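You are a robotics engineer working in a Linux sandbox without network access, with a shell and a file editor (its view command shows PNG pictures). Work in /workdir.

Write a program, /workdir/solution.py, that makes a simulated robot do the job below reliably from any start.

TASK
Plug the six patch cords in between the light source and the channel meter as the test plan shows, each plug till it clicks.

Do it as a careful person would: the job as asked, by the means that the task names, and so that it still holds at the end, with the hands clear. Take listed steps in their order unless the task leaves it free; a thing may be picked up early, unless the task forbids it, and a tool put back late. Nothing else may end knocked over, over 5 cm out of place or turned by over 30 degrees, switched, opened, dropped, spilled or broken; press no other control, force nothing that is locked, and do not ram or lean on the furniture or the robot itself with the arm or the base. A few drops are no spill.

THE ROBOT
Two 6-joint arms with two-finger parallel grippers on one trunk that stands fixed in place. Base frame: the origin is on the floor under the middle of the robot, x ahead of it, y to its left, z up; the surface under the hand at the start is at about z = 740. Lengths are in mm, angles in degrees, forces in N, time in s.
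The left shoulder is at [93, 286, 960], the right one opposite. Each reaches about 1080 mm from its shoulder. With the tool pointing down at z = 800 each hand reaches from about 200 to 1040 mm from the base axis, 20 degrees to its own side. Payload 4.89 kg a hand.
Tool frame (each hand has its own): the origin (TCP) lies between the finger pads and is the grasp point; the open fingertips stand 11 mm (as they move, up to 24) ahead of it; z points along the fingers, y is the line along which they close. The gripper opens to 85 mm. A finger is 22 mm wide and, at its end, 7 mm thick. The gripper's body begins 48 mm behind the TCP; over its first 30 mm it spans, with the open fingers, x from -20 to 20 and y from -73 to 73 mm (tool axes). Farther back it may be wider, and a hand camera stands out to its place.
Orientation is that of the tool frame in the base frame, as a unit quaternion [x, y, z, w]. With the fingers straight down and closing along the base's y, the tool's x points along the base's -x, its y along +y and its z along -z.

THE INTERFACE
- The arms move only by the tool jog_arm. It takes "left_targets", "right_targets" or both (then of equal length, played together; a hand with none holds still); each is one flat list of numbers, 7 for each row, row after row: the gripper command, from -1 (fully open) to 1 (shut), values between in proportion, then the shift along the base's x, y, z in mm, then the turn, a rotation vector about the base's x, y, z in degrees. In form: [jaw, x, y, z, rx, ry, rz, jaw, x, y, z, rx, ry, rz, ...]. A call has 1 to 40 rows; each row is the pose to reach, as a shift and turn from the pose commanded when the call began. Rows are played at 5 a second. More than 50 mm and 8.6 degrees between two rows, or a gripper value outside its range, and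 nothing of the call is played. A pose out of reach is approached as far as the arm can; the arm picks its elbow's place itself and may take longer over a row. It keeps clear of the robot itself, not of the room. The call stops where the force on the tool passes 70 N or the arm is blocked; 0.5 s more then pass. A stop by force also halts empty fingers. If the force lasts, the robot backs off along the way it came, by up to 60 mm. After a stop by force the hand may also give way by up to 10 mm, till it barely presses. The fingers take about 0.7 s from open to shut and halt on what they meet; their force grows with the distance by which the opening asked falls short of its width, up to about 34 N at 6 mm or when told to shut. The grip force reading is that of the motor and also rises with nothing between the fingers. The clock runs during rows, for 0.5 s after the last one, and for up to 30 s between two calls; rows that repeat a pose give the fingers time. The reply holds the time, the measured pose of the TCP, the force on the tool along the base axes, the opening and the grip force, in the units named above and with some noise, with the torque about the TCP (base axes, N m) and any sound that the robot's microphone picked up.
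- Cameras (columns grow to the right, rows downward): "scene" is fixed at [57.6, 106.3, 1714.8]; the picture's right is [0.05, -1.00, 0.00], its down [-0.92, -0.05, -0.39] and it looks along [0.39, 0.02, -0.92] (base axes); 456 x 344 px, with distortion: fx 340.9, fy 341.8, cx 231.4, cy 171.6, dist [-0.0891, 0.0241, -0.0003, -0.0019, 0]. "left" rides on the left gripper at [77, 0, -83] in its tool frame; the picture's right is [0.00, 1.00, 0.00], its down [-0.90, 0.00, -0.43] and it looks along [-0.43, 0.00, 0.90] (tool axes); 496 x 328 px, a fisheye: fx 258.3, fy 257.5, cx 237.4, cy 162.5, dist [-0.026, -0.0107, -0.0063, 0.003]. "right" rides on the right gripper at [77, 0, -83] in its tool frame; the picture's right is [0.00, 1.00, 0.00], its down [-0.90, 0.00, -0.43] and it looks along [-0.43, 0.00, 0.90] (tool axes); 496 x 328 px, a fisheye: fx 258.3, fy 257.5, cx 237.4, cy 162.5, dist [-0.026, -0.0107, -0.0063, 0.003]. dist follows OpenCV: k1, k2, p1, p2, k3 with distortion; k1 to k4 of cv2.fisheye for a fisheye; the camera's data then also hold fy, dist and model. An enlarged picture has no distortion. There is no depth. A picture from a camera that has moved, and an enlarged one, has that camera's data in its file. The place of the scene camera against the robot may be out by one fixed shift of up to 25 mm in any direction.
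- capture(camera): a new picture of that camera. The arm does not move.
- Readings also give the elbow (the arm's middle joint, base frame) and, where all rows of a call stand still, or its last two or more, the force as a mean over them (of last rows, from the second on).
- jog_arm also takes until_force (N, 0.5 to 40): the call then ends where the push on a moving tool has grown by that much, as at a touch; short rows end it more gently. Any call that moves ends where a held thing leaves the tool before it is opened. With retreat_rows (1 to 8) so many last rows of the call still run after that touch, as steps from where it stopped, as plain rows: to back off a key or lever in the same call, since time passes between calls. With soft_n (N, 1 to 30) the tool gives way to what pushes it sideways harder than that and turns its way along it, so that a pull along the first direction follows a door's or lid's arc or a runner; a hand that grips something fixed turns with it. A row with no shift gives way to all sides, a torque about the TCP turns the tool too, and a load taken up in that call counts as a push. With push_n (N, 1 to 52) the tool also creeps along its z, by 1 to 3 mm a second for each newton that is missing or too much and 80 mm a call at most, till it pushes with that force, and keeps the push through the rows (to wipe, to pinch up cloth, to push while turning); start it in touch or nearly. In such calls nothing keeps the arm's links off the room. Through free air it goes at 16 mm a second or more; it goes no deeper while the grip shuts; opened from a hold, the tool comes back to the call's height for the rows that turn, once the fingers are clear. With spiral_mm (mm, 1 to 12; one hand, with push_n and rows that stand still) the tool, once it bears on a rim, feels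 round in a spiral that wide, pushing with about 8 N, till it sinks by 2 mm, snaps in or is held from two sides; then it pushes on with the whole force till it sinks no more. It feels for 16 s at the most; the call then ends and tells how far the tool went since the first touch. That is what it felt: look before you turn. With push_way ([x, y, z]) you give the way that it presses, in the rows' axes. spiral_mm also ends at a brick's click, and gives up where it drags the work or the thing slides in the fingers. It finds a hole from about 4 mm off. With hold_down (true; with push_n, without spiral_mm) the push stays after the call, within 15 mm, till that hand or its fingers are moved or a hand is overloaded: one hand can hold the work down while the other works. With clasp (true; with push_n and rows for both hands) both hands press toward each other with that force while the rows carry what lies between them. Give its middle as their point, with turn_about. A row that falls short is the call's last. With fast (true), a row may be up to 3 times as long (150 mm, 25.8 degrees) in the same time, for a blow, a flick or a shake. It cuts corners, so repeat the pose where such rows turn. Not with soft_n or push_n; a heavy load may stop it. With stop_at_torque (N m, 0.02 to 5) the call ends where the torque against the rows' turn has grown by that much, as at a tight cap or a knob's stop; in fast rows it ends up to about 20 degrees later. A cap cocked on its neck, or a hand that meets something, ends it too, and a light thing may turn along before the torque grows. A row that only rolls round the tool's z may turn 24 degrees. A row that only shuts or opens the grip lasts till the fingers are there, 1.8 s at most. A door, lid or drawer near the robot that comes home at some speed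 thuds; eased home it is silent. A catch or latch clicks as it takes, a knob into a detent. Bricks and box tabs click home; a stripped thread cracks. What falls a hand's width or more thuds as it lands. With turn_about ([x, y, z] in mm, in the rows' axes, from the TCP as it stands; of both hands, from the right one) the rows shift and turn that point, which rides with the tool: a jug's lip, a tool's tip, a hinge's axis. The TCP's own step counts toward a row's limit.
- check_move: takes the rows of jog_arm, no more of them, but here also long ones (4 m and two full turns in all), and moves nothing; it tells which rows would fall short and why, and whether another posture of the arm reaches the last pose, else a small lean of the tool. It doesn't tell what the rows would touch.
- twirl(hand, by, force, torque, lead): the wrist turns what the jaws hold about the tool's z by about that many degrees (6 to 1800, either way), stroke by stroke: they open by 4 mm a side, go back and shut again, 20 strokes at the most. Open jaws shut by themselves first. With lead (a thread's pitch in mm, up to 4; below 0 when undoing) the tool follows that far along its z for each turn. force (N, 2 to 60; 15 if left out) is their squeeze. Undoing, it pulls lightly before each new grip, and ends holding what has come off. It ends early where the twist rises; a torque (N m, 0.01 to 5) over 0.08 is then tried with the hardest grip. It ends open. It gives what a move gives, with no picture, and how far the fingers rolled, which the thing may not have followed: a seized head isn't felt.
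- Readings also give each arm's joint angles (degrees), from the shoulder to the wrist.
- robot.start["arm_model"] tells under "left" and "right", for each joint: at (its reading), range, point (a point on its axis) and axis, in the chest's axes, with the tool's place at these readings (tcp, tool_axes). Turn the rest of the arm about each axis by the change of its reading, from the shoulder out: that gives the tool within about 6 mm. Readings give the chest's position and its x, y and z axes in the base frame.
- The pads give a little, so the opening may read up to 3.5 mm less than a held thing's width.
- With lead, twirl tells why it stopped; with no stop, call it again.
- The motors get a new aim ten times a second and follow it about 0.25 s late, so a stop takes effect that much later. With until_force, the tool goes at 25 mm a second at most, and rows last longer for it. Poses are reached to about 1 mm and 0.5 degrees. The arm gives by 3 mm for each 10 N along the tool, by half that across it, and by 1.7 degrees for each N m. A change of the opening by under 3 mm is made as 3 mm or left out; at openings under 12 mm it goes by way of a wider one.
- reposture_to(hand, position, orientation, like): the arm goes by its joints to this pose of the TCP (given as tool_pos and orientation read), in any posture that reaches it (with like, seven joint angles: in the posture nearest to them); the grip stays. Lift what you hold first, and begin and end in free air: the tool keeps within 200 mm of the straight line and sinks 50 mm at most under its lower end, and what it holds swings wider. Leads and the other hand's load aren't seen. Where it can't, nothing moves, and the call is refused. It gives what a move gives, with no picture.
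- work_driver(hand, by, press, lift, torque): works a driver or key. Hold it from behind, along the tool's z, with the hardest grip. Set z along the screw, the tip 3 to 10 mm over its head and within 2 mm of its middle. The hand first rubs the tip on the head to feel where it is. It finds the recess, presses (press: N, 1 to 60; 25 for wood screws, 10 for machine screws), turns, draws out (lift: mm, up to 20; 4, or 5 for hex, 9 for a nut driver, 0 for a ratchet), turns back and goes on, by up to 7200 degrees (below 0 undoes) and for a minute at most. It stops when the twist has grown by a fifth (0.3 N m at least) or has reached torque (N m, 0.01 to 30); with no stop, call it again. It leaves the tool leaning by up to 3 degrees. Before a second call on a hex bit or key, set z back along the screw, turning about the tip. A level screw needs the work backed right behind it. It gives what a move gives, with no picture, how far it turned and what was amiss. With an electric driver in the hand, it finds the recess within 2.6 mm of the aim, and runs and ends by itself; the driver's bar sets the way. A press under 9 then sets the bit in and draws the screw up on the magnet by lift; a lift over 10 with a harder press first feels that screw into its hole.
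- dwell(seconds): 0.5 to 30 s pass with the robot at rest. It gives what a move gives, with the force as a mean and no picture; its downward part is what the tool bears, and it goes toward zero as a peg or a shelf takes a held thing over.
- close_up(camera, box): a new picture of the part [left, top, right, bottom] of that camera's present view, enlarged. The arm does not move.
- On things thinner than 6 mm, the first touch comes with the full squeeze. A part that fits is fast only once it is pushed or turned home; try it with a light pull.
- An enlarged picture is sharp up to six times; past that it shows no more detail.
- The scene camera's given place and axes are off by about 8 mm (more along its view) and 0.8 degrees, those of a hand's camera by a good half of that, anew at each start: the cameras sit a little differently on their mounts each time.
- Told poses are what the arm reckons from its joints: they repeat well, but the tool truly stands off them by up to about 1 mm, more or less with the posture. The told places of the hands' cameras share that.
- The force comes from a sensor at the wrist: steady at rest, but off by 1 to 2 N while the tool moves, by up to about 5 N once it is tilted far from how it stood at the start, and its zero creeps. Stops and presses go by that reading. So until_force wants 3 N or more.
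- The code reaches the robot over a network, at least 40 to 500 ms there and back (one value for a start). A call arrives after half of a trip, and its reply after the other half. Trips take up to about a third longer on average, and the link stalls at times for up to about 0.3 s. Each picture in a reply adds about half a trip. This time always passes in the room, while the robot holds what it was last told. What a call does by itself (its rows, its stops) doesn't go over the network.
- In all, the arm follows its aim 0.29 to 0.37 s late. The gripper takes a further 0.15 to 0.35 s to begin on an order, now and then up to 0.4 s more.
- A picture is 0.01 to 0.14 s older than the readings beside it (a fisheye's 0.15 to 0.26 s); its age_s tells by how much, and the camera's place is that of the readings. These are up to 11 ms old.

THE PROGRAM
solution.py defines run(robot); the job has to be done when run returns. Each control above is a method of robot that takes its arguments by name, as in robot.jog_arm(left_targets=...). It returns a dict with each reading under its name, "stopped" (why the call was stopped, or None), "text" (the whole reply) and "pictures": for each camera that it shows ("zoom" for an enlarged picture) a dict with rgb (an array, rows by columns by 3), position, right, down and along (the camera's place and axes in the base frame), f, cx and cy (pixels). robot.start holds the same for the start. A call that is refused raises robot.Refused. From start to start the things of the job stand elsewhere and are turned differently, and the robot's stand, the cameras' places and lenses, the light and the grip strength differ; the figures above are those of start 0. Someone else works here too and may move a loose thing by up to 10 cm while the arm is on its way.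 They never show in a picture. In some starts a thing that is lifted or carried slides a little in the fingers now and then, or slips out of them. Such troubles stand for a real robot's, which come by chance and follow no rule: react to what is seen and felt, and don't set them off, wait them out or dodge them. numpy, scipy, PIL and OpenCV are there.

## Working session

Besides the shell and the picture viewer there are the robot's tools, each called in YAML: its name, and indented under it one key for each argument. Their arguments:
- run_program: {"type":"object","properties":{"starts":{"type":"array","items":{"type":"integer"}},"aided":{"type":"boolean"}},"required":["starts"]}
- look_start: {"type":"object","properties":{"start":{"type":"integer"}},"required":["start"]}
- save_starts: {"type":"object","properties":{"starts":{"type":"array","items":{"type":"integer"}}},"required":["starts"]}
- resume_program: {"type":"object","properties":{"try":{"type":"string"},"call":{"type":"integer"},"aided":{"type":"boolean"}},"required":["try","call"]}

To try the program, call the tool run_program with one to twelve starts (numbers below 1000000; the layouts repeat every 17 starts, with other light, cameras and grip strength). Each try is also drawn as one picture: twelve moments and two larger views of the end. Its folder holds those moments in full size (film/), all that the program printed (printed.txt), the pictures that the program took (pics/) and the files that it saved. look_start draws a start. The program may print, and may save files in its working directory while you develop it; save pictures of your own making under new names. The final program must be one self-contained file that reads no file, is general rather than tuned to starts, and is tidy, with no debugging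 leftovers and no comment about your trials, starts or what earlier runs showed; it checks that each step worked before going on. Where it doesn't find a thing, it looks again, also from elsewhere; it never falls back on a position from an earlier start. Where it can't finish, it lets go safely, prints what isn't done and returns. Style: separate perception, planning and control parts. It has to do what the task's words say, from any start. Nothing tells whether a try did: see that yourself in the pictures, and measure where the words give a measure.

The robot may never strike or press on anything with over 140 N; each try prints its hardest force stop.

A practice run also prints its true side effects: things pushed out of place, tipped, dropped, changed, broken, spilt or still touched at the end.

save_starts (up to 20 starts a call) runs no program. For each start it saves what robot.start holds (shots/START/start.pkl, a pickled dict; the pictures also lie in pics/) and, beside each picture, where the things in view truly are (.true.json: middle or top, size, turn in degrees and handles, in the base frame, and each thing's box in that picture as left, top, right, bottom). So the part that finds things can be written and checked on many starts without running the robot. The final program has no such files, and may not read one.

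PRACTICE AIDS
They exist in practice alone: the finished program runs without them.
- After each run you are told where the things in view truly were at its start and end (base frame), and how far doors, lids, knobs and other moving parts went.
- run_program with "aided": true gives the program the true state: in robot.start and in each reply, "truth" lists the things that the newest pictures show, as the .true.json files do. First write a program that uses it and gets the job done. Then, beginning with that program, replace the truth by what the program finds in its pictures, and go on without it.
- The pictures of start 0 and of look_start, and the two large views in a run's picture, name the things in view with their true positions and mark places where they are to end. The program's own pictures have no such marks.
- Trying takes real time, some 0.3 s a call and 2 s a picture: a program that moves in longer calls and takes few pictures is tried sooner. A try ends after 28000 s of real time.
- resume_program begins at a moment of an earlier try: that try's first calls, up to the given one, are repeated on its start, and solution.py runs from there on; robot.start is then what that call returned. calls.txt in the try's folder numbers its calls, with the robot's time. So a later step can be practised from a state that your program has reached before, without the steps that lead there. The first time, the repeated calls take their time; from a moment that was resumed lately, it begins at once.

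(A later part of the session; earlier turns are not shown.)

```bash
cd /workdir && cat src/c_sockets.py src/e_card.py; cat dev/tail.py dev/build.sh dev/brief.py dev/lib.py dev/x1.py; ls runs dev
```

```text
# ----------------------------------------------------------------------------------------------
# Perception: instruments and camera calibration
# ----------------------------------------------------------------------------------------------
def outline(half, count):
    """Points on a rectangle in the panel's plane, with the directions along and out of its sides."""
    points, along, outward = [], [], []
    for axis, sign in itertools.product((1, 2), (-1, 1)):
        other = 3 - axis
        for share in np.linspace(-0.75, 0.75, count):
            points.append(np.eye(3)[axis] * sign * half[axis - 1] + np.eye(3)[other] * share * half[other - 1])
            along.append(np.eye(3)[other])
            outward.append(np.eye(3)[axis] * sign)
    return np.array(points), np.array(along), np.array(outward)


def bezel_map(views, xs, ys, z):
    """How much each place at the sockets' height looks like the middle of a teal bezel."""
    ring = outline((9.1, 6.0), 3)[0]
    around = np.vstack([outline((15.0, 11.0), 3)[0], grid([0], [-3, 0, 3], [0])])
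    places = grid(xs, ys, [z])[:, None]
    scores = [v.sample(v.bezel, places + ring).mean(axis=1) - v.sample(v.bezel, places + around).mean(axis=1)
              for v in views]
    return np.max(scores, axis=0).reshape(len(xs), len(ys))


def find_rows(views, middle, reach, yaws, count=1):
    """The best rows of six bezels near `middle`, each as its pose and its six scores."""
    step = 1.5
    xs = middle[0] + np.arange(-reach[0] - 60, reach[0] + 60, step)
    ys = middle[1] + np.arange(-reach[1] - 96, reach[1] + 96, step)
    scores = bezel_map(views, xs, ys, middle[2])
    trials = grid(xs[40:-40], ys[64:-64], yaws)
    angle = np.radians(trials[:, 2:])
    index = [(trials[:, :1] - np.sin(angle) * SOCKET_Y - xs[0]) / step,
             (trials[:, 1:2] + np.cos(angle) * SOCKET_Y - ys[0]) / step]
    each = scores[tuple(np.clip(np.rint(i).astype(int), 0, n - 1) for i, n in zip(index, scores.shape))]
    total = each.sum(axis=1)
    rows = []
    for _ in range(count):
        best = np.argmax(total)
        x, y, yaw = trials[best]
        rows.append((level_pose(x, y, middle[2], yaw), each[best]))
        total[np.abs(trials[:, 1] - y) < CASE_WIDTH - 15] = -np.inf
    return rows


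def row_ends(view, panel):
    """Whether both ends of the row show a bezel, as they don't where the row is taken one socket off."""
    ring = outline((9.1, 6.0), 3)[0]
    return all(view.sample(view.bezel, panel(ring + [0, y, 0])).mean() > 0.15 for y in SOCKET_Y[[0, -1]])


def bezel_edges(view, panel, reach, hiding=(), places=slice(None)):
    """The bezels' edges in a view, but for those behind the solids in `hiding`."""
    ys = SOCKET_Y[places]
    outer, inner = outline(BEZEL_HALF, 5), outline(RIM_HALF, 4)
    points = np.vstack([np.vstack([outer[0] + BEZEL_OFFSET, inner[0]]) + [0, y, 0] for y in ys])
    along = np.tile(np.vstack([outer[1], inner[1]]), (len(ys), 1))
    outward = np.tile(np.vstack([outer[2], -inner[2]]), (len(ys), 1))
    seen = view.sample(view.clear_of(hiding, 3), panel(points)) > 0.99
    return find_edges(view, view.teal, panel, points[seen], along[seen], outward[seen], reach, 0.03)


def refine_panel(views, panel, slack, hiding=(), reaches=(2.0, 1.0, 0.6), places=slice(None)):
    """Fit a panel's pose to the bezels' edges; returns it with the share of them that agrees."""
    for reach in reaches:
        edges = [bezel_edges(view, panel, reach, hiding, places) for view in views]
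        panel = fit_pose(panel, edges, slack, reach / 4)
    return panel, agreement(edges, panel)


def calibrate(views, panel):
    """The camera's mount and the panel's pose, from views of one panel out of several directions."""
    edges = []
    for view in views:
        seen, scores = find_rows([view], panel.p, (22, 16), panel.yaw + span(-5, 5, 1))[0]
        seen, share = refine_panel([view], seen, [10, 10, 10, 2, 0, 5])
        if np.sum(scores > 0.3) >= 4 and share > 0.4:
            edges.append(bezel_edges(view, seen, 0.6))
    if len(edges) < 4:
        return None

    def unpack(values):
        return IDENTITY.nudged(values[:3], values[3:6]), panel.nudged([*values[6:8], 0], [0, 0, values[8]])

    def misfit(values):
        mount, pose = unpack(values)
        return np.concatenate([e.misfit(pose, mount) for e in edges])

    values = np.zeros(9)
    for softness in (3.0, 0.3):
        values = least_squares(lambda v: np.concatenate([damped(misfit(v) / softness), v[:3] / 3, v[3:6] / 0.3]),
                               values).x
    return unpack(values) if np.median(np.abs(misfit(values))) < 0.35 else None


# ----------------------------------------------------------------------------------------------
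# Perception: the test plan
# ----------------------------------------------------------------------------------------------
CARD_PLACE, CARD_LEAN, ROW_PITCH = np.array([220.0, 0.0, 75.0]), 25.0, 26.5
LABEL_PLACE, LABEL_HEIGHT = np.array([0.0, 0.0, 19.7]), 14.0
# In row pitches: a swatch's size, how far right of it the two socket names stand, and their height.
SWATCH_SIZE, NAME_COLUMNS, NAME_HEIGHT = (1.9, 0.65), (7.2, 11.65), 0.76


def flatten(view, layer, plane, half, step):
    """What a layer shows on an upright plane (x into it, y to the left), as a picture seen from the front."""
    ys, zs = (-step * np.arange(-round(h / step), round(h / step) + 1) for h in half)
    return view.sample(layer, plane(grid([0], ys, zs)), np.nan).reshape(len(ys), len(zs)).T.astype(np.float32)


def read_labels(view, panel):
    """Pictures of the names over the six sockets, ink bright, 20 pixels to a name's height."""
    labels = [np.nan_to_num(flatten(view, view.grey, panel.nudged(LABEL_PLACE + [0, y, 0]), (9.0, 7.7), LABEL_HEIGHT / 20))
              for y in SOCKET_Y]
    ground = np.median([label[:, [0, -1]] for label in labels])
    return [label * np.sign(np.mean(labels) - ground) for label in labels]


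def find_swatches(view, card):
    """The middle (y, z in the card's plane) of each colour's swatch, and the rows' pitch; None if they form no column."""
    half, size = np.array([330.0, 170.0]), np.rint(np.multiply(SWATCH_SIZE, ROW_PITCH)).astype(int)
    middles = []
    for colour in HUES:
        layer = np.nan_to_num(flatten(view, view.colour(colour), card, half, 1.0))
        filled = cv2.blur(layer, size) - cv2.blur(layer, size + 12)
        middles.append(half - np.unravel_index(np.argmax(filled), filled.shape)[::-1])
    middles = np.array(middles)
    steps = np.diff(np.sort(middles[:, 1]))
    if np.ptp(middles[:, 0]) > 25 or np.abs(steps / ROW_PITCH - 1).max() > 0.3:
        return None
    return dict(zip(HUES, middles)), steps.mean()


def read_plan(view, middle, labels):
    """The colour that the card gives for each socket, or None if it is not surely read."""
    card = Pose(middle + CARD_PLACE, turn("y", CARD_LEAN))
    found = find_swatches(view, card)
    if found is None:
        return None
    swatches, pitch = found
    columns = []
    for column in NAME_COLUMNS:
        names = [flatten(view, -view.grey, card.nudged([0, y - column * pitch, z]), (1.1 * pitch, 0.8 * pitch),
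                         NAME_HEIGHT * pitch / 20) for y, z in swatches.values()]
        readings = [match_names(names, own) for own in labels]
        index = int(np.argmax([fit for fit, _, _ in readings]))
        fit, margin, places = readings[index]
        dbg("card", column, index, fit, margin, places, [r[0] for r in readings])  #DBG
        if fit < 0.7 or margin < 0.06:
            return None
        columns.append({(index, int(place)): colour for colour, place in zip(swatches, places)})
    plan = columns[0] | columns[1]
    return plan if len(plan) == 2 * len(HUES) else None


def match_names(names, labels):
    """Pair the names on the card with labels: the worst pair's fit, the least loss by a swap, and the pairing."""
    fits = np.array([[cv2.matchTemplate(np.nan_to_num(name), label, cv2.TM_CCOEFF_NORMED).max() for label in labels]
                     for name in names])
    places = linear_sum_assignment(fits, maximize=True)[1]
    paired = fits[:, places]
    own = np.diag(paired)
    swaps = (own[:, None] + own - paired - paired.T)[~np.eye(len(own), dtype=bool)]
    return own.min(), swaps.min(), places




# ---- development only
import pickle, time, traceback
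_LOG = []
_CALLS = []
def euler(pose): return Rotation.from_matrix(pose.R).as_euler("ZYX", degrees=True)
def _fmt(a):
    if isinstance(a, np.ndarray): return "[" + " ".join(f"{v:.2f}" for v in a.ravel()) + "]"
    if isinstance(a, (float, np.floating)): return f"{a:.2f}"
    return str(a)[:400]
def dbg(*args): _LOG.append(f"{len(_CALLS):4d} " + " ".join(_fmt(a) for a in args))
class _Recorder:
    def __init__(self, robot): self._robot = robot; self.start = robot.start; self.Refused = robot.Refused
    def __getattr__(self, name):
        def call(**kw):
            t = time.time(); reply = getattr(self._robot, name)(**kw)
            slim = {k: v for k, v in reply.items() if k != "pictures"}
            slim["pictures"] = {c: {k: v for k, v in p.items() if k != "rgb"} for c, p in reply.get("pictures", {}).items()}
            _CALLS.append((name, kw, slim, time.time() - t))
            return reply
        return call
_run = run
def run(robot):
    t = time.time()
    try: _run(_Recorder(robot))
    except Exception: _LOG.append(traceback.format_exc()); print(traceback.format_exc()[-90:])
    finally:
        open("log.txt", "w").write("\n".join(_LOG) + "\n")
        pickle.dump((robot.start, _CALLS), open("rec.pkl", "wb"))
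        print(f"real {time.time() - t:.0f} s, in calls {sum(c[3] for c in _CALLS):.0f} s")
#!/bin/bash
cd /workdir
if [ "$1" = final ]; then cat src/*.py | grep -v '#DBG' > solution.py; else cat src/*.py $1 dev/tail.py > solution.py; fi
python3 -c "compile(open('/workdir/solution.py').read(),'s','exec')" && wc -l solution.py
import sys,re
for run in sys.argv[1:]:
    print('##',run); out=''
    for l in open(f'/workdir/runs/{run}/log.txt'):
        w=l.split()
        if len(w)<2: continue
        k=w[1]
        if k=='=====': out+=f'\n{w[0]:>4} {w[2][:3]}{w[3][1]}{w[4][0]} t{w[-1]}'
        elif k=='route' and w[2]!='2': out+=f' route{w[2]}'
        elif k=='above': out+=f' @{w[0]}'+' '.join(w[2:4]).replace('[','(')+f' {w[5][1:]} r{w[7][:-1]} s{w[8]})'
        elif k in('drag','spiral','lay'): out+=f' {k.upper()}'
        elif k=='closed' and abs(float(w[2])-13.7)>.3: out+=f' closed{w[2]}'
        elif k=='push': out=re.sub(r' F\S+$','',out)+f' F{w[5][2:]}/{w[2][1:]}'+('' if 'snap' not in l else '*')
        elif k=='SETBACK': out+=' !'+' '.join(w[2:])
        elif k=='inspect' or 'Traceback' in l or 'Error' in l: out+='\n'+l.strip()[:200].replace('np.float64','')
    print(re.sub(r'(\d+\.\d)\d+',r'\1',out))
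import glob,json,pickle,sys,time,os,re
for _f in sorted(glob.glob('/workdir/src/*.py')): exec(compile(open(_f).read(),_f,'exec'))
np.set_printoptions(precision=2,suppress=True,linewidth=200)
def pic(path):
    path=re.sub(r'\.(png|json)$','',path)
    d=json.load(open(path+'.json')); d['rgb']=cv2.imread(path+'.png')[...,::-1].copy(); return d
def zooms(run): return sorted(glob.glob(f'/workdir/runs/{run}/pics/*zoom.png'))
def save(path,rgb,s=1):
    if rgb.dtype!=np.uint8: rgb=np.clip(rgb*255,0,255).astype(np.uint8)
    if s!=1: rgb=cv2.resize(rgb,None,fx=s,fy=s,interpolation=cv2.INTER_CUBIC)
    cv2.imwrite(path,rgb[...,::-1] if rgb.ndim==3 else rgb)
def sheet(ims,path,cols=4,s=1,labels=None):
    from mont import mont
    ims=[np.clip(i*255,0,255).astype(np.uint8) if i.dtype!=np.uint8 else i for i in ims]
    ims=[np.ascontiguousarray(i[...,::-1]) if i.ndim==3 else cv2.cvtColor(i,cv2.COLOR_GRAY2BGR) for i in ims]
    mont(ims,path,cols,s,labels)
def dots(im,px,col,r=1,s=1):
    for u in np.asarray(px).reshape(-1,2):
        if np.all(np.isfinite(u)) and np.abs(u).max()<5000: cv2.circle(im,(int(round(((u[0]+.5)*s-.5)*16)),int(round(((u[1]+.5)*s-.5)*16))),int(r*16),col,-1,cv2.LINE_AA,4)
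    return im
def ortho(v,pose,w,h,res):
    """pose: x -> image up, y -> image left"""
    i,j=np.meshgrid(np.arange(w),np.arange(h))
    P=pose(np.stack([(h/2-j)*res,(w/2-i)*res,0*i],-1)); uv=v.project(P).astype(np.float32)
    return cv2.remap(v.picture['rgb'],uv[...,0],uv[...,1],cv2.INTER_CUBIC)
class Rec:
    def __init__(s,run):
        s.run=run; s.start,s.calls=pickle.load(open(f'/workdir/runs/{run}/rec.pkl','rb'))
        s.idx=[i for i,c in enumerate(s.calls,1) if c[0]=='close_up']; s.files=zooms(run)
        s.files.sort(key=lambda f:int(os.path.basename(f).split('_')[0]))
        s.log=open(f'/workdir/runs/{run}/log.txt').read().split('\n')
    def pic(s,i):
        p=dict(s.calls[i-1][2]['pictures']['zoom'])
        k=s.idx.index(i)
        if k>=len(s.files): return None
        f=s.files[k]
        p['rgb']=cv2.imread(f)[...,::-1].copy(); return p
    def show(s,ids,cols=4,scale=0.75,path='/workdir/v/a.png'):
        ids=[i for i in ids if i in s.idx and s.pic(i) is not None]
        sheet([s.pic(i)['rgb'] for i in ids],path,cols,scale,[str(i) for i in ids])
class Done(Exception): pass
def push_in(arm, hold, seat):
    def at(gap, y=0, z=0, tw=(0, 0, 0)):
        return hold.tool(seat.nudged([-gap, y, z], tw, [TIP_LENGTH - 4, 0, 0]))
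    rel = lambda: seat.inverse @ arm.pose @ hold.pose
    trials = [dict(tw=(0, p, 0)) for p in (0, -1, 1, -2, 2, -3, 0, -1, 1, -2)]
    trials += [dict(tw=(0, -1, w)) for w in (-1.5, 1.5)] + [dict(tw=(r, -1, 0)) for r in (-2, 2)]
    trials += [dict(tw=(0, -1, 0), z=z) for z in (-0.5, 0.5)] + [dict(tw=(0, -1, 0), y=z) for z in (-0.5, 0.5)]
    trials += [dict(tw=(0, p, 0), d=d) for p in (1, 2) for d in ((0, 1, 0), (0, 0, 1), (1.5, 0, 0))]
    for t in trials:
        d = np.array(t.pop("d", (0, 0, 0)), float); tw = np.array(t.pop("tw"), float)
        arm.move(at(13, tw=tw, **t), step=4, rest=2); arm.settle(at(13, tw=tw, **t))
        off = arm.aim @ at(13, tw=tw, **t).inverse
        idle = arm.force; s = rel()
        arm.feel(off @ at(7, tw=tw, **t), limit=6.5, step=0.8, rest=1)
        if -rel().p[0] > 9.3:
            dbg("trial", tw, t, d, "start", s([11, 0, 0])[1:], "RIM", rel().p); continue
        out = []
        for lo, hi in ((6.2, 0.9), (0.2, -1.8)):
            gaps = np.arange(lo, hi - 0.01, -0.4)
            arm.move(*[off @ at(g, tw=tw + d * [0, 1, 1, 0, -1, -1][k % 6], **t) for k, g in enumerate(gaps)], off @ at(hi, tw=tw, **t), rest=2)
            out += [rel().p, (arm.force - idle) @ seat.R]
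        dbg("trial", tw, t, d, "start", s([11, 0, 0])[1:], *out, euler(rel()), arm.sounds)
        if "snap" in arm.sounds:
            arm.move(off @ at(0, tw=tw, **t), rest=1)
            for g in np.arange(1, 12, 1.0):
                arm.move(off @ at(g, tw=tw, **t), rest=2); dbg("   pull", g, rel().p, (arm.force - idle) @ seat.R, arm.sounds)
                if "pop" in arm.sounds: break
            arm.sounds = ""
        arm.move(off @ at(13, tw=tw, **t), step=2, rest=1)
    check_hold(arm, hold)
    raise Done()
dev:
base.py
brief.py
build.sh
calls.py
cam.py
e1.py
e2.py
e3.py
e4.py
e5.py
e6.py
lib.py
mont.py
show.py
t1.py
t2.py
t3.py
t4.py
t5.py
t6.py
t7.py
t8.py
t9.py
tail.py
x1.py

runs:
002_start9
003_start0
004_start0
005_start0
006_start18
006_start20
006_start22
006_start26
006_start27
006_start28
006_start29
006_start30
007_start0
007_start22
008_start0
009_start0
010_start0
010_start18
010_start22
011_start0
011_start22
011_start26
012_start0
012_start12
012_start22
012_start26
012_start5
```

```bash
cd /workdir && python3 dev/brief.py 011_start0 011_start22 011_start26; ls runs/011_start0 runs/011_start0/film; cat dev/show.py dev/calls.py
```

```text
## 011_start0

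  38 aqu00 t1 @42(432.9 128.2 12.8 r0.0 s0.4) F8.7/0.5*
  74 gre04 t1 @77(420.2 21.8 23.2 r0.0 s0.5) F11.4/-1.0*
 112 gre11 t1 @115(445.4 -22.4 33.0 r0.0 s0.6) F9.2/-0.5*
 150 vio03 t1 DRAG
 166 aqu12 t1 @169(443.0 81.5 12.3 r0.0 s0.4) F12.0/-0.2*
 204 blu05 t1 @207(483.1 218.8 -2.5 r0.0 s0.6) F10.9/-0.6*
 241 blu14 t1 @244(481.1 169.6 6.4 r0.0 s0.6) F18.2/-3.6 !the plug did not click
 281 ora02 t1 @284(454.1 320.9 -2.6 r0.0 s0.4) F11.0/-1.0*
 319 yel10 t1 @324(468.0 -218.8 20.5 r0.0 s0.4) F9.1/0.0*
 356 yel01 t1 @359(452.0 -163.9 -0.2 r0.0 s0.4) closed11.3 !the plug is on its edge
 374 vio15 t1 @378(462.4 -116.2 -5.2 r0.0 s0.7) F8.7/-1.5*
 411 blu14 t2 @414(443.3 67.7 16.8 r0.0 s0.4) !the plug has moved
 425 ora13 t1 @429(452.0 272.7 -2.5 r0.0 s0.4) route5 F10.4/0.0*
 466 vio03 t2 @469(437.2 -66.7 -54.8 r0.0 s0.7) F9.8/0.0*
 503 yel01 t2 @506(458.8 -151.7 -58.4 r0.0 s0.5) route5 F8.6/-0.8*
 542 blu14 t3 !the plug can be taken neither by its body nor by its cord
 548 blu14 t4 @551(445.6 61.3 28.9 r90.0 s0.4) route5 !something is in the fingers' way
 566 blu14 t5 @569(445.5 63.0 25.2 r90.0 s0.4) route5 !something is in the fingers' way
 583 blu14 t6 @586(446.6 63.1 23.2 r0.0 s0.4) route5 closed11.3 !the plug is on its edge
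 605 blu14 t7 !the plug can be taken neither by its body nor by its cord
 611 blu14 t8 @614(445.9 64.0 24.7 r90.0 s0.5) route5 closed10.8
 635 blu14 t9 @638(460.1 44.2 2.2 r0.0 s0.4) !the plug has moved
 649 blu14 t10 @652(460.1 44.0 2.2 r0.0 s0.4) !the plug has moved
671 inspect 0 {(0, 0): (-0.2), (0, 1): (1.0), (0, 2): (0.8), (0, 3): (-0.3), (0, 4): (1.2
679 inspect 1 {(1, 0): (0.7), (1, 1): (0.7), (1, 2): (0.7), (1, 3): (-0.1), (1, 5): (0.8
## 011_start22

  38 aqu00 t1 @42(505.4 120.1 -7.6 r0.0 s0.5) F9.2/0.5*
  72 gre04 t1 @75(505.7 15.9 2.1 r0.0 s0.7) F8.9/-0.3*
 106 gre11 t1 @109(507.2 -31.8 2.1 r0.0 s0.6) SPIRAL F11.1/-0.8*
 144 blu05 t1 @147(517.1 230.0 -4.2 r0.0 s0.7) F10.1/0.9*
 182 aqu12 t1 @185(499.2 72.3 -8.0 r0.0 s0.5) F19.3/-3.1 !the plug did not click
 222 ora02 t1 @225(497.9 321.3 -3.4 r0.0 s0.6) F12.0/0.4*
 261 yel10 t1 @266(495.4 -203.5 -2.4 r0.0 s0.6) F12.0/-0.6*
 300 yel01 t1 @303(499.4 -150.3 -35.2 r0.0 s0.7) F8.7/-0.3*
 335 vio15 t1 @340(518.7 -115.5 2.3 r0.0 s0.6) SPIRAL F20.6/-3.1 !the plug did not click
 375 vio15 t2 @379(512.3 -152.7 -10.0 r0.0 s0.5) F10.9/-0.3*
 414 vio03 t1 @417(516.9 -66.8 3.9 r0.0 s0.5) F11.1/1.1*
 451 blu14 t1 @454(512.8 181.2 8.4 r0.0 s0.5) route5 !a cord lies across the plug
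 474 ora13 t1 @478(494.9 273.6 -3.0 r0.0 s0.6) route5 F10.0/0.0*
 515 aqu12 t2 @518(511.8 87.4 -13.5 r90.0 s0.3) closed11.1 !the cord holds the plug back
 534 blu14 t2 @537(513.7 180.4 12.0 r0.0 s0.7) route5 !the cord holds the plug back
 559 blu14 t3 DRAG
 575 blu14 t4 @578(484.1 207.3 75.9 r90.0 s0.5) route5 !something is in the fingers' way
 593 aqu12 t3 !the plug can be taken neither by its body nor by its cord
 599 aqu12 t4 !the plug can be taken neither by its body nor by its cord
 605 blu14 t5 @608(484.0 206.7 78.1 r90.0 s0.5) route5 !something is in the fingers' way
 623 blu14 t6 @626(484.7 206.4 76.6 r0.0 s0.5) route5 closed11.1 !the plug is on its edge
 645 aqu12 t5 @648(521.0 91.2 14.8 r0.0 s0.3) !no plug is seen there
 654 aqu12 t6 !the plug can be taken neither by its body nor by its cord
 660 aqu12 t7 !the plug can be taken neither by its body nor by its cord
 666 blu14 t7 DRAG
 682 blu14 t8 @685(484.9 184.9 86.3 r90.0 s0.6) route5 !something is in the fingers' way
 700 blu14 t9 @703(482.8 185.9 83.7 r0.0 s0.5) route5 !something is in the fingers' way
 718 aqu12 t8 @721(521.3 90.3 16.9 r0.0 s0.3) !no plug is seen there
 727 aqu12 t9 !the plug can be taken neither by its body nor by its cord
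 733 blu14 t10 @736(482.4 185.6 84.5 r0.0 s0.5) route5 closed11.1 !the plug is on its edge
 755 aqu12 t10 @758(456.9 168.2 -6.2 r0.0 s0.1) !no plug is seen there
772 inspect 0 {(0, 0): (-0.0), (0, 1): (0.9), (0, 2): (-0.2), (0, 3): (-0.3), (0, 4): (0
779 inspect 1 {(1, 0): (1.3), (1, 1): (1.2), (1, 3): (0.4), (1, 5): (0.8)}
## 011_start26

  38 vio03 t1 @41(418.9 -113.5 19.9 r0.0 s0.6) F11.9/0.5*
  74 aqu00 t1 DRAG
  91 aqu12 t1 @94(489.8 25.6 -3.0 r0.0 s0.5) F8.9/-0.3*
 125 blu05 t1 @128(481.9 235.9 10.0 r0.0 s0.5) F9.5/-0.3*
 160 gre11 t1 @165(452.3 -57.8 -9.5 r0.0 s0.5) F9.6/-0.3*
 197 ora02 t1 @200(598.3 343.0 -0.3 r0.0 s0.6) F9.6/-0.5*
 233 ora13 t1 DRAG
 249 blu14 t1 DRAG !the fingers do not get down beside the cord
 262 gre04 t1 @265(460.1 -10.2 -9.7 r0.0 s0.5) F10.2/0.6*
 302 yel10 t1 @307(459.4 -247.7 -5.3 r0.0 s0.4) F12.2/0.2*
 342 yel01 t1 @345(461.8 -201.1 -25.9 r0.0 s0.4) SPIRAL F20.5/-4.6 !the plug did not click
 382 blu14 t2 DRAG
 398 vio15 t1 @403(432.9 -152.6 -34.3 r0.0 s0.7) SPIRAL F18.0/-2.4 !the plug did not click
 436 yel01 t2 @439(449.5 -208.7 -45.2 r0.0 s0.4) SPIRAL F18.9/-4.3 !the plug did not click
 476 vio15 t2 DRAG
 492 ora13 t2 @495(464.3 241.6 24.1 r0.0 s0.4) closed13.1 SPIRAL !the plug did not click
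 524 ora13 t3 DRAG
 541 aqu00 t2 @546(460.8 67.9 -13.4 r0.0 s0.5) route5 F18.9/-1.6 !the plug did not click
 590 yel01 t3 DRAG
 606 aqu00 t3 DRAG !the fingers do not get down beside the cord
 619 yel01 t4 @622(435.8 -193.7 -48.7 r90.0 s0.4) route5
 643 ora13 t4 @646(433.7 -134.0 -79.2 r0.0 s0.4) !the plug has moved
 657 vio15 t3 DRAG !the fingers do not get down beside the cord
 671 blu14 t3 DRAG !the fingers do not get down beside the cord
 685 aqu00 t4 @688(467.8 18.4 -21.8 r0.0 s0.4) F18.4/-2.4 !the plug did not click
 727 ora13 t5 @732(432.8 -135.1 -80.1 r90.0 s0.5) route5 closed10.8
 753 blu14 t4 @756(437.5 148.8 47.7 r0.0 s0.7) SPIRAL F18.2/-3.8 !the plug did not click
 793 vio15 t4 @798(432.6 26.6 -91.5 r0.0 s0.4) route5 !the fingers do not get down beside the plug
 816 yel01 t5 @819(438.2 -211.5 -18.0 r0.0 s0.4) F19.9/-3.0 !the plug did not click
 858 blu14 t5 @861(441.5 170.3 -5.3 r0.0 s0.3) SPIRAL F20.4/-5.0 !the plug did not click
 896 ora13 t6 @901(443.5 -138.3 -42.0 r0.0 s0.6) !the fingers do not get down beside the plug
 915 yel01 t6 @918(437.6 -215.4 1.4 r90.0 s0.3) route5 !the fingers do not get down beside the plug
 936 blu14 t6 @939(446.6 168.7 0.4 r0.0 s0.3) !the fingers do not get down beside the plug
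 953 aqu00 t5 @956(478.9 1.3 -18.4 r0.0 s0.3) !the fingers do not get down beside the plug
 970 ora13 t7 DRAG
 987 yel01 t7 DRAG
1003 aqu00 t6 @1008(479.8 2.2 -18.7 r0.0 s0.3) SPIRAL F18.2/-3.6 !the plug did not click
1047 aqu00 t7 !the plug can be taken neither by its body nor by its cord
1053 vio15 t5 @1056(442.0 12.0 -74.5 r0.0 s0.5) route5 !the fingers do not get down beside the plug
1074 aqu00 t8 @1077(447.3 -146.6 -10.9 r90.0 s0.4) route5 !the fingers do not get down beside the plug
1095 blu14 t7 DRAG
1112 yel01 t8 @1115(432.6 -185.8 -37.5 r90.0 s0.4) route5 !the fingers do not get down beside the plug
1133 vio15 t6 @1136(427.3 9.3 -79.4 r0.0 s0.5) route5 !the fingers do not get down beside the plug
1154 yel01 t9 @1157(434.8 -184.7 -35.8 r90.0 s0.4) route5 closed16.4 !the plug is not gripped cleanly
1176 aqu00 t9 @1178(446.5 -141.5 -13.0 r0.0 s0.3) !the plug can be taken neither by its body nor by its cord
1187 vio15 t7 DRAG !the fingers do not get down beside the cord
1200 yel01 t10 @1203(435.0 -184.1 -33.0 r90.0 s0.4) route5 closed16.7 !the plug is not gripped cleanly
1222 aqu00 t10 @1225(445.6 -144.1 -13.4 r90.0 s0.4) route5 !the fingers do not get down beside the plug
1243 blu14 t8 @1246(436.2 201.0 -31.9 r0.0 s0.4) SPIRAL F18.2/-5.9 !the plug did not click
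1282 ora13 t8 @1285(419.2 -106.9 -51.7 r0.0 s0.6) route5 !the fingers do not get down beside the plug
1303 vio15 t8 @1306(425.0 10.6 -84.7 r0.0 s0.6) route5 !the fingers do not get down beside the plug
1324 blu14 t9 @1327(450.7 201.3 -0.4 r0.0 s0.4) F21.8/-3.0 !the plug did not click
1371 ora13 t9 @1374(419.9 -107.0 -49.9 r0.0 s0.6) route5 !the fingers do not get down beside the plug
1392 vio15 t9 @1395(419.0 9.3 -87.1 r0.0 s0.5) route5 F11.9/-0.4*
1435 blu14 t10 @1438(462.9 194.1 22.7 r0.0 s0.5) !the fingers do not get down beside the plug
1452 ora13 t10 @1455(419.9 -106.9 -49.7 r0.0 s0.5) route5 !the fingers do not get down beside the plug
1480 inspect 0 {(0, 2): (1.2), (0, 3): (-0.3), (0, 4): (0.8), (0, 5): (0.8)}
1487 inspect 1 {(1, 0): (0.2), (1, 1): (1.0), (1, 2): (0.7), (1, 5): (1.0)}
runs/011_start0:
calls.txt
film
film.png
log.txt
pics
printed.txt
rec.pkl
solution.py

runs/011_start0/film:
00_0s.png
01_33s.png
02_81s.png
03_117s.png
04_168s.png
05_245s.png
06_346s.png
07_496s.png
08_697s.png
09_825s.png
10_984s.png
11_1109s.png
import sys; sys.path.insert(0,'/workdir/dev'); exec(open('/workdir/dev/lib.py').read())
if os.path.exists('/workdir/v/a.png'): os.remove('/workdir/v/a.png')
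r=Rec(sys.argv[1]); ids=[]
for a in sys.argv[4:]:
    ids+=list(range(int(a.split('-')[0]),int(a.split('-')[-1])+1))
r.show(ids,int(sys.argv[2]),float(sys.argv[3]))
print(len(r.idx),len(r.files),[i for i in r.idx if r.pic(i) is None][:30])
import sys,pickle,numpy as np,re
run=sys.argv[1]; a=int(sys.argv[2]) if len(sys.argv)>2 else 1; b=int(sys.argv[3]) if len(sys.argv)>3 else 10**6
only=len(sys.argv)>4
start,calls=pickle.load(open(f'/workdir/runs/{run}/rec.pkl','rb'))
for i,(name,kw,r,dt) in enumerate(calls,1):
    if not a<=i<=b: continue
    side='left' if 'left_targets' in kw or kw.get('camera')=='left' or kw.get('hand')=='left' else 'right'
    note=' '.join(f'{k}={str(r[k])[:110]}' for k in r if r[k] and ('short' in k or k in('stopped','heard')))
    if only and (not note or 'as much as' in note): continue
    if name=='close_up': print(i,'zoom',kw['box']); continue
    t=kw.get(side+'_targets',[])
    print(i,name[:3],side[0],len(t)//7,np.round(t[-7:],1).tolist() if len(t) else '',{k:v for k,v in kw.items() if 'targets' not in k} or '',r.get(side+'_tool_pos'),r.get(side+'_wrist_force'),r.get(side+'_opening'),note,f'{dt:.0f}s')
```

View /workdir/start0/pics/000_scene.png

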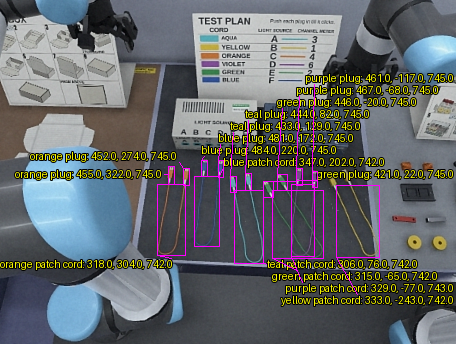

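View /workdir/runs/011_start22/film.png

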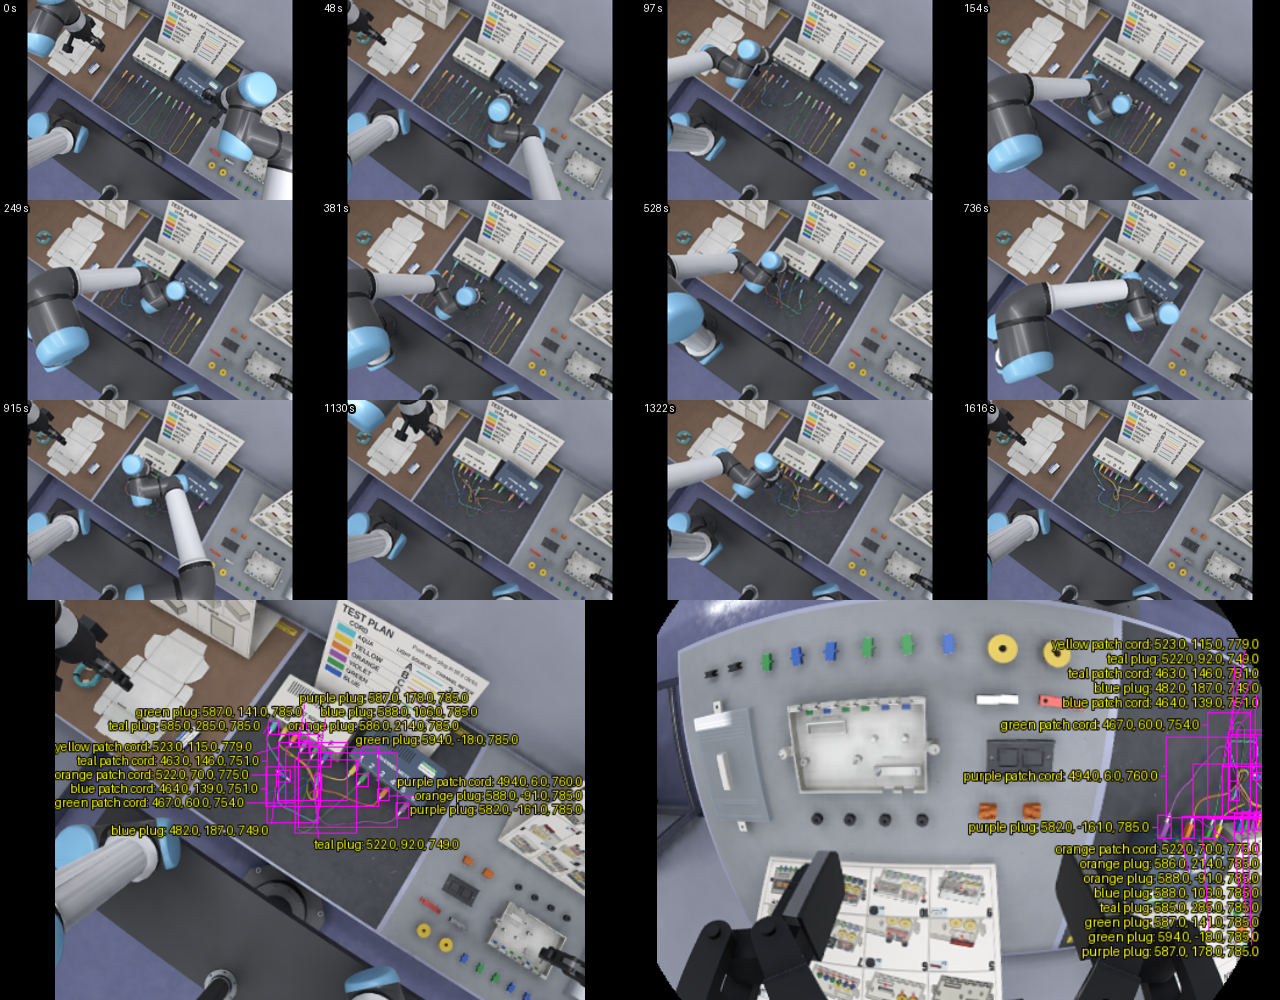

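```bash
cd /workdir && sed -n 1,75p runs/011_start22/log.txt | cut -c1-220; python3 dev/calls.py 011_start22 38 72 | cut -c1-250
```

```text
   5 rows [612.50 -74.00 785.00] -6.00 [0.98 0.99 1.00 1.00 0.98 0.97] [609.50 196.00 785.00] 1.50 [0.80 0.95 0.98 0.97 0.93 0.75]
  17 cal left [-0.07 -2.16 -3.93] [-0.07 0.11 0.38] [601.92 195.77 785.00] 1.09 1.00
  30 cal right [-0.43 1.88 3.47] [0.37 -0.51 0.39] [605.77 -73.61 785.00] -5.65 1.00
  32 card 7.20 0 0.93 0.30 [2.00 1.00 4.00 0.00 5.00 3.00] [np.float32(0.93194836), np.float32(0.5363116)]
  32 card 11.65 1 0.95 0.16 [3.00 0.00 1.00 2.00 4.00 5.00] [np.float32(0.43072283), np.float32(0.9495342)]
  38 overview or1.00/0.0(497,322,-4) or1.00/0.0(495,274,-4) ye1.00/0.0(495,-157,-4) ye1.00/0.0(494,-205,-2) gr1.00/0.0(506,-33,2) gr1.00/0.0(505,15,2) aq1.00/0.0(504,119,-8) aq1.00/0.0(497,72,-8) bl1.00/0.0(512,181,-6) b
  38 costs or02:5.56 or13:8.41 ye01:9.60 ye10:4.72 gr04:4.73 gr11:4.72 aq00:3.82 aq12:6.00 bl05:4.49 bl14:9.72 vi03:5.44 vi15:4.72
  38 ===== aqua (0, 0) try 1
  42 above [505.49 120.18 745.50] [-7.67 0.00 0.00] 0.54 [1.0]
  44 behind [0.16 0.07 0.00] 0.92 both [-0.12 0.05 0.59] [-7.70 0.35 -0.32] 0.74
  44 route 2 
  47 down [0.08 -0.08 0.26] [0.40 0.07 0.25] None
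  48 closed 13.50
  49 gripped [-0.11 -0.17 -0.00] [-0.02 0.00 0.10] 0.84 free [0.26 -0.00 -0.07] [0.00 -1.26 -0.00] 0.00
  50 carried 13.50 [-0.48 0.28 0.00]  None
  51 panel 0 [-0.06 -0.01 0.00] 0.01 1.00
  53 inhand [0.62 0.16 -0.37] [-0.00 0.23 0.00] 0.84 slide [0.34 0.07 0.00]
  53 socket [0.00 0.13 0.17] 0.50
  54 start [-12.97 -0.04 0.09] [-0.22 0.04 0.03]
  55 enter [-5.90 -0.08 0.16] [-5.01 -0.31 1.53] False
  56   push [-5.40 -0.09 0.26] [-6.17 -0.29 1.88] 
  57   push [-4.34 -0.11 0.02] [-8.17 0.69 2.62] 
  58   push [-3.88 -0.22 -0.03] [-9.29 0.83 2.76] 
  59   push [-2.49 -0.49 -0.13] [-9.45 -0.21 2.48] 
  60   push [-1.02 -0.12 -0.07] [-9.32 -0.43 -0.54] 
  61   push [0.57 -0.25 0.03] [-9.22 -0.63 -1.15] snap
  66 gap aqua [1.99 -0.13 0.00] 0.62 1.00
  72 overview or1.00/0.0(499,322,-4) or0.98/1.0(497,274,0) ye1.00/0.0(498,-156,-4) ye0.53/0.0(322,-387,-172) gr1.00/0.0(508,-32,2) gr1.00/0.0(507,17,2) aq1.00/0.0(500,73,-8) bl1.00/0.0(514,182,-4) bl1.00/0.0(518,230,-4) 
  72 costs or02:4.49 or13:8.84 ye01:7.32 ye10:5.50 gr04:2.74 gr11:3.74 aq12:4.87 bl05:2.74 bl14:8.72 vi03:4.55 vi15:3.84
  72 ===== green (0, 4) try 1
  75 above [505.73 15.93 745.50] [2.15 0.00 0.00] 0.72 [1.0]
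  77 behind [0.14 0.31 0.00] 0.93 both [-0.07 0.21 0.43] [2.19 0.36 -0.65] 0.81
  77 route 2 
  80 down [0.32 -0.12 -0.24] [-0.15 0.14 0.13] None
  81 closed 13.50
  82 gripped [-0.02 -0.55 -0.00] [0.01 -0.00 0.05] 0.84 free [0.46 0.01 -0.19] [-0.00 -1.26 -0.00] 0.00
  83 carried 13.50 [-0.18 -0.10 -0.19] snap None
  84 panel 0 [-0.14 -0.18 0.00] -0.02 1.00
  86 inhand [0.24 0.35 -0.13] [-0.00 0.12 -0.00] 0.84 slide [0.15 0.04 0.00]
  86 socket [0.00 0.14 -0.02] 0.50
  89 start [-13.38 -0.13 -0.21] [0.08 0.02 -0.05]
  90 enter [-5.12 -0.59 0.07] [-5.56 0.36 0.81] False
  91   push [-4.72 -0.54 0.07] [-7.01 -0.02 0.80] 
  92   push [-4.31 -0.48 0.07] [-8.38 -0.67 1.06] 
  93   push [-2.56 -0.48 -0.17] [-9.15 0.01 1.23] 
  94   push [-1.85 -0.35 0.13] [-9.03 0.95 1.26] 
  95   push [-0.36 -0.42 -0.17] [-8.95 0.10 1.01] snap
 100 gap green [-0.50 -0.35 0.00] 0.74 1.00
 106 overview or1.00/0.0(499,322,-4) or0.96/1.0(497,274,0) ye1.00/0.0(498,-156,-4) ye1.00/0.0(495,-204,-2) gr1.00/0.0(508,-32,2) aq1.00/0.0(499,73,-8) bl1.00/0.0(513,182,-4) bl1.00/0.0(518,230,-4) vi1.00/0.0(519,-115,2) 
 106 costs or02:4.62 or13:7.94 ye01:7.34 ye10:2.94 gr11:2.84 aq12:3.96 bl05:2.84 bl14:7.75 vi03:4.58 vi15:3.94
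 106 ===== green (1, 1) try 1
 109 above [507.29 -31.84 745.50] [2.14 0.00 0.00] 0.65 [1.0]
 111 behind [0.15 -0.10 0.00] 0.93 both [-0.08 -0.07 0.37] [2.19 0.13 0.43] 0.82
 111 route 2 
 114 down [0.74 -0.14 0.26] [-0.19 0.04 0.40] None
 115 closed 13.50
 116 gripped [-0.36 0.06 0.00] [0.02 -0.00 0.08] 0.84 free [0.81 -0.00 -0.44] [-0.00 -1.47 -0.00] 0.00
 117 carried 13.50 [-0.71 0.44 -0.51] snap None
 118 panel 1 [-0.40 -0.67 0.00] 0.39 1.00
 120 inhand [0.70 -0.68 0.22] [0.00 0.25 0.00] 0.81 slide [0.80 0.61 0.55]
 122 inhand [-0.21 0.07 -0.17] [-0.00 0.26 -0.00] 0.83 slide [0.14 0.27 0.32]
 122 socket [0.00 0.01 -0.08] 0.50
 125 start [-12.90 0.14 -0.26] [-0.25 0.00 -0.27]
 126 enter [-9.07 0.04 0.14] [0.81 -0.22 0.10] True
 127 spiral [-3.25 -0.68 0.42] [-0.07 1.44 -1.40] [-7.33 0.13 0.52] stopped in row 7 (left hand): it sank and bears again, or is held from two sides; the commanded pose is now the measured one 
 128   push [-3.23 -0.73 0.33] [-4.21 0.24 0.44] 
 129   push [-3.19 -0.71 0.39] [-6.69 -0.60 0.66] 
 130   push [-3.16 -0.72 0.41] [-10.95 0.65 1.19] 
 131   push [-3.20 -0.77 0.46] [-13.41 2.42 1.67] 
 132   push [-1.06 -0.63 0.31] [-13.01 1.33 1.14] 
 133   push [-0.86 -0.74 0.31] [-11.13 0.71 0.89] snap
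 138 gap green [-0.49 -0.10 0.00] 0.75 1.00
 144 overview or1.00/0.0(498,322,-4) or0.93/1.0(497,274,0) ye1.00/0.0(496,-203,-2) ye1.00/0.0(498,-155,-4) aq1.00/0.0(500,73,-8) bl1.00/0.0(518,232,-4) bl1.00/0.0(514,183,-4) vi1.00/0.0(517,-66,2) vi1.00/0.0(519,-115,2)
 144 costs or02:4.66 or13:7.09 ye01:7.35 ye10:3.03 aq12:3.07 bl05:2.93 bl14:6.79 vi03:4.61 vi15:4.03
 144 ===== blue (0, 5) try 1
38 zoom [143, 7, 335, 197]
39 che l 5 [-1.0, 158.5, -254.7, -283.8, 0.1, -15.0, 1.1]  None None None  1s
40 jog r 10 [-1.0, -89.7, -351.6, -78.9, 0.0, -5.5, 0.0]  [419.5, -539.9, 1089.9] [0.0, 0.1, 0.1] 85.3  2s
41 jog l 12 [0.5, 130.3, -420.2, -199.3, 0.0, 5.5, 0.0]  [550.3, 119.7, 890.4] [-0.9, 0.6, 0.0] 22.4  2s
42 zoom [162, 32, 310, 172]
43 jog l 6 [0.5, -50.4, 1.1, -64.0, -1.4, -20.5, -7.6]  [499.8, 121.7, 826.6] [0.3, 0.5, -0.1] 22.4  1s
44 zoom [195, 90, 277, 191]
45 jog l 1 [0.5, 0.2, 0.0, -0.9, -0.0, -0.0, 0.0] {'until_force': 7.0} [500.5, 121.0, 825.9] [-0.3, 0.6, 0.3] 22.4  1s
46 jog l 7 [0.5, 0.0, 0.0, -46.1, 0.0, 0.0, 0.0] {'until_force': 7.0} [500.3, 121.1, 779.9] [-0.2, 0.0, 0.2] 22.4  2s
47 jog l 7 [0.5, 0.0, 0.0, -13.0, 0.0, 0.0, 0.0] {'until_force': 7.0} [500.1, 120.9, 767.0] [0.6, 0.3, 0.1] 22.4  1s
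48 jog l 3 [1.0, 0.0, 0.0, 0.0, 0.0, 0.0, 0.0]  [500.2, 120.9, 767.1] [0.2, 0.1, 0.2] 13.5  1s
49 zoom [197, 155, 279, 270]
50 jog l 28 [1.0, 53.7, 164.0, 105.9, 0.0, 0.1, 8.6] {'until_force': 7.0} [553.9, 285.1, 872.2] [-0.7, 0.3, 0.0] 13.5  29s
51 zoom [32, 141, 266, 223]
52 jog l 11 [1.0, 1.9, 0.0, -66.0, -0.0, -0.0, 0.0] {'until_force': 7.0} [555.4, 285.1, 806.5] [0.1, -0.1, -0.3] 13.5  10s
53 zoom [197, 154, 279, 271]
54 jog l 5 [1.0, 10.0, 0.3, 0.0, 0.0, 0.0, 0.0] {'until_force': 7.0} [565.8, 285.4, 806.7] [-0.2, 0.3, 0.0] 13.5  4s
55 jog l 14 [1.0, 9.0, 0.2, 0.0, 0.0, 0.0, 0.0] {'until_force': 6.5} [573.0, 285.5, 806.9] [-5.2, -0.3, 1.6] 13.5  7s
56 jog l 3 [1.0, 1.2, 0.0, 0.1, 0.0, 0.0, 0.0]  [573.5, 285.5, 807.0] [-6.5, 0.0, 1.4] 13.5  3s
57 jog l 3 [1.0, 1.2, 0.0, 0.1, 0.0, 0.0, 0.0]  [574.6, 285.5, 806.8] [-8.5, 1.0, 2.2] 13.5  2s
58 jog l 3 [1.0, 1.2, 0.1, 0.2, 0.0, 0.0, 0.0]  [575.1, 285.4, 806.8] [-9.5, 0.7, 2.3] 13.5  2s
59 jog l 3 [1.0, 1.2, 0.1, 0.2, 0.0, 0.0, 0.0]  [576.5, 285.2, 806.7] [-9.3, -0.1, 2.0] 13.5  2s
60 jog l 3 [1.0, 1.2, 0.0, 0.2, 0.0, 0.0, 0.0]  [578.0, 285.6, 806.8] [-9.2, -0.6, -1.1] 13.5  3s
61 jog l 3 [1.0, 1.2, -0.0, -0.0, 0.0, 0.0, 0.0]  [579.6, 285.5, 806.9] [-8.8, -0.8, -1.7] 13.5 heard=snap 3s
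62 jog l 2 [1.0, -2.2, -0.0, 0.0, 0.0, 0.0, 0.0]  [579.5, 285.5, 806.8] [-2.5, -1.6, -2.8] 13.5  2s
63 jog l 3 [0.5, 0.0, 0.0, 0.0, 0.0, 0.0, 0.0]  [579.6, 285.8, 807.9] [-0.5, -0.5, 0.1] 22.4  2s
64 jog l 4 [0.5, -5.1, -0.1, 25.0, 0.0, 0.0, 0.0] {'until_force': 10.0} [574.7, 285.8, 832.6] [-0.1, 0.3, -0.2] 22.4  1s
65 jog l 2 [0.5, 0.0, 0.0, 45.0, 0.0, 0.0, 0.0]  [574.8, 285.5, 877.2] [0.6, 0.1, -0.4] 22.4  1s
66 zoom [196, 88, 278, 170]
67 jog l 9 [-1.0, -58.6, 26.0, 286.3, -0.2, 20.4, -0.9]  [516.1, 311.8, 1163.7] [0.1, -0.1, -0.7] 85.3  2s
68 zoom [142, 6, 334, 197]
69 jog l 7 [-1.0, 0.0, -250.0, 0.0, 0.0, 0.0, 0.0]  [515.5, 61.8, 1163.5] [-0.3, 0.3, -0.2] 85.3  2s
70 zoom [141, 7, 333, 197]
71 jog l 7 [-1.0, 0.0, -250.0, 0.0, 0.0, 0.0, 0.0]  [516.0, -188.6, 1164.0] [0.0, -0.1, -0.4] 85.3  1s
72 zoom [141, 7, 333, 197]
```

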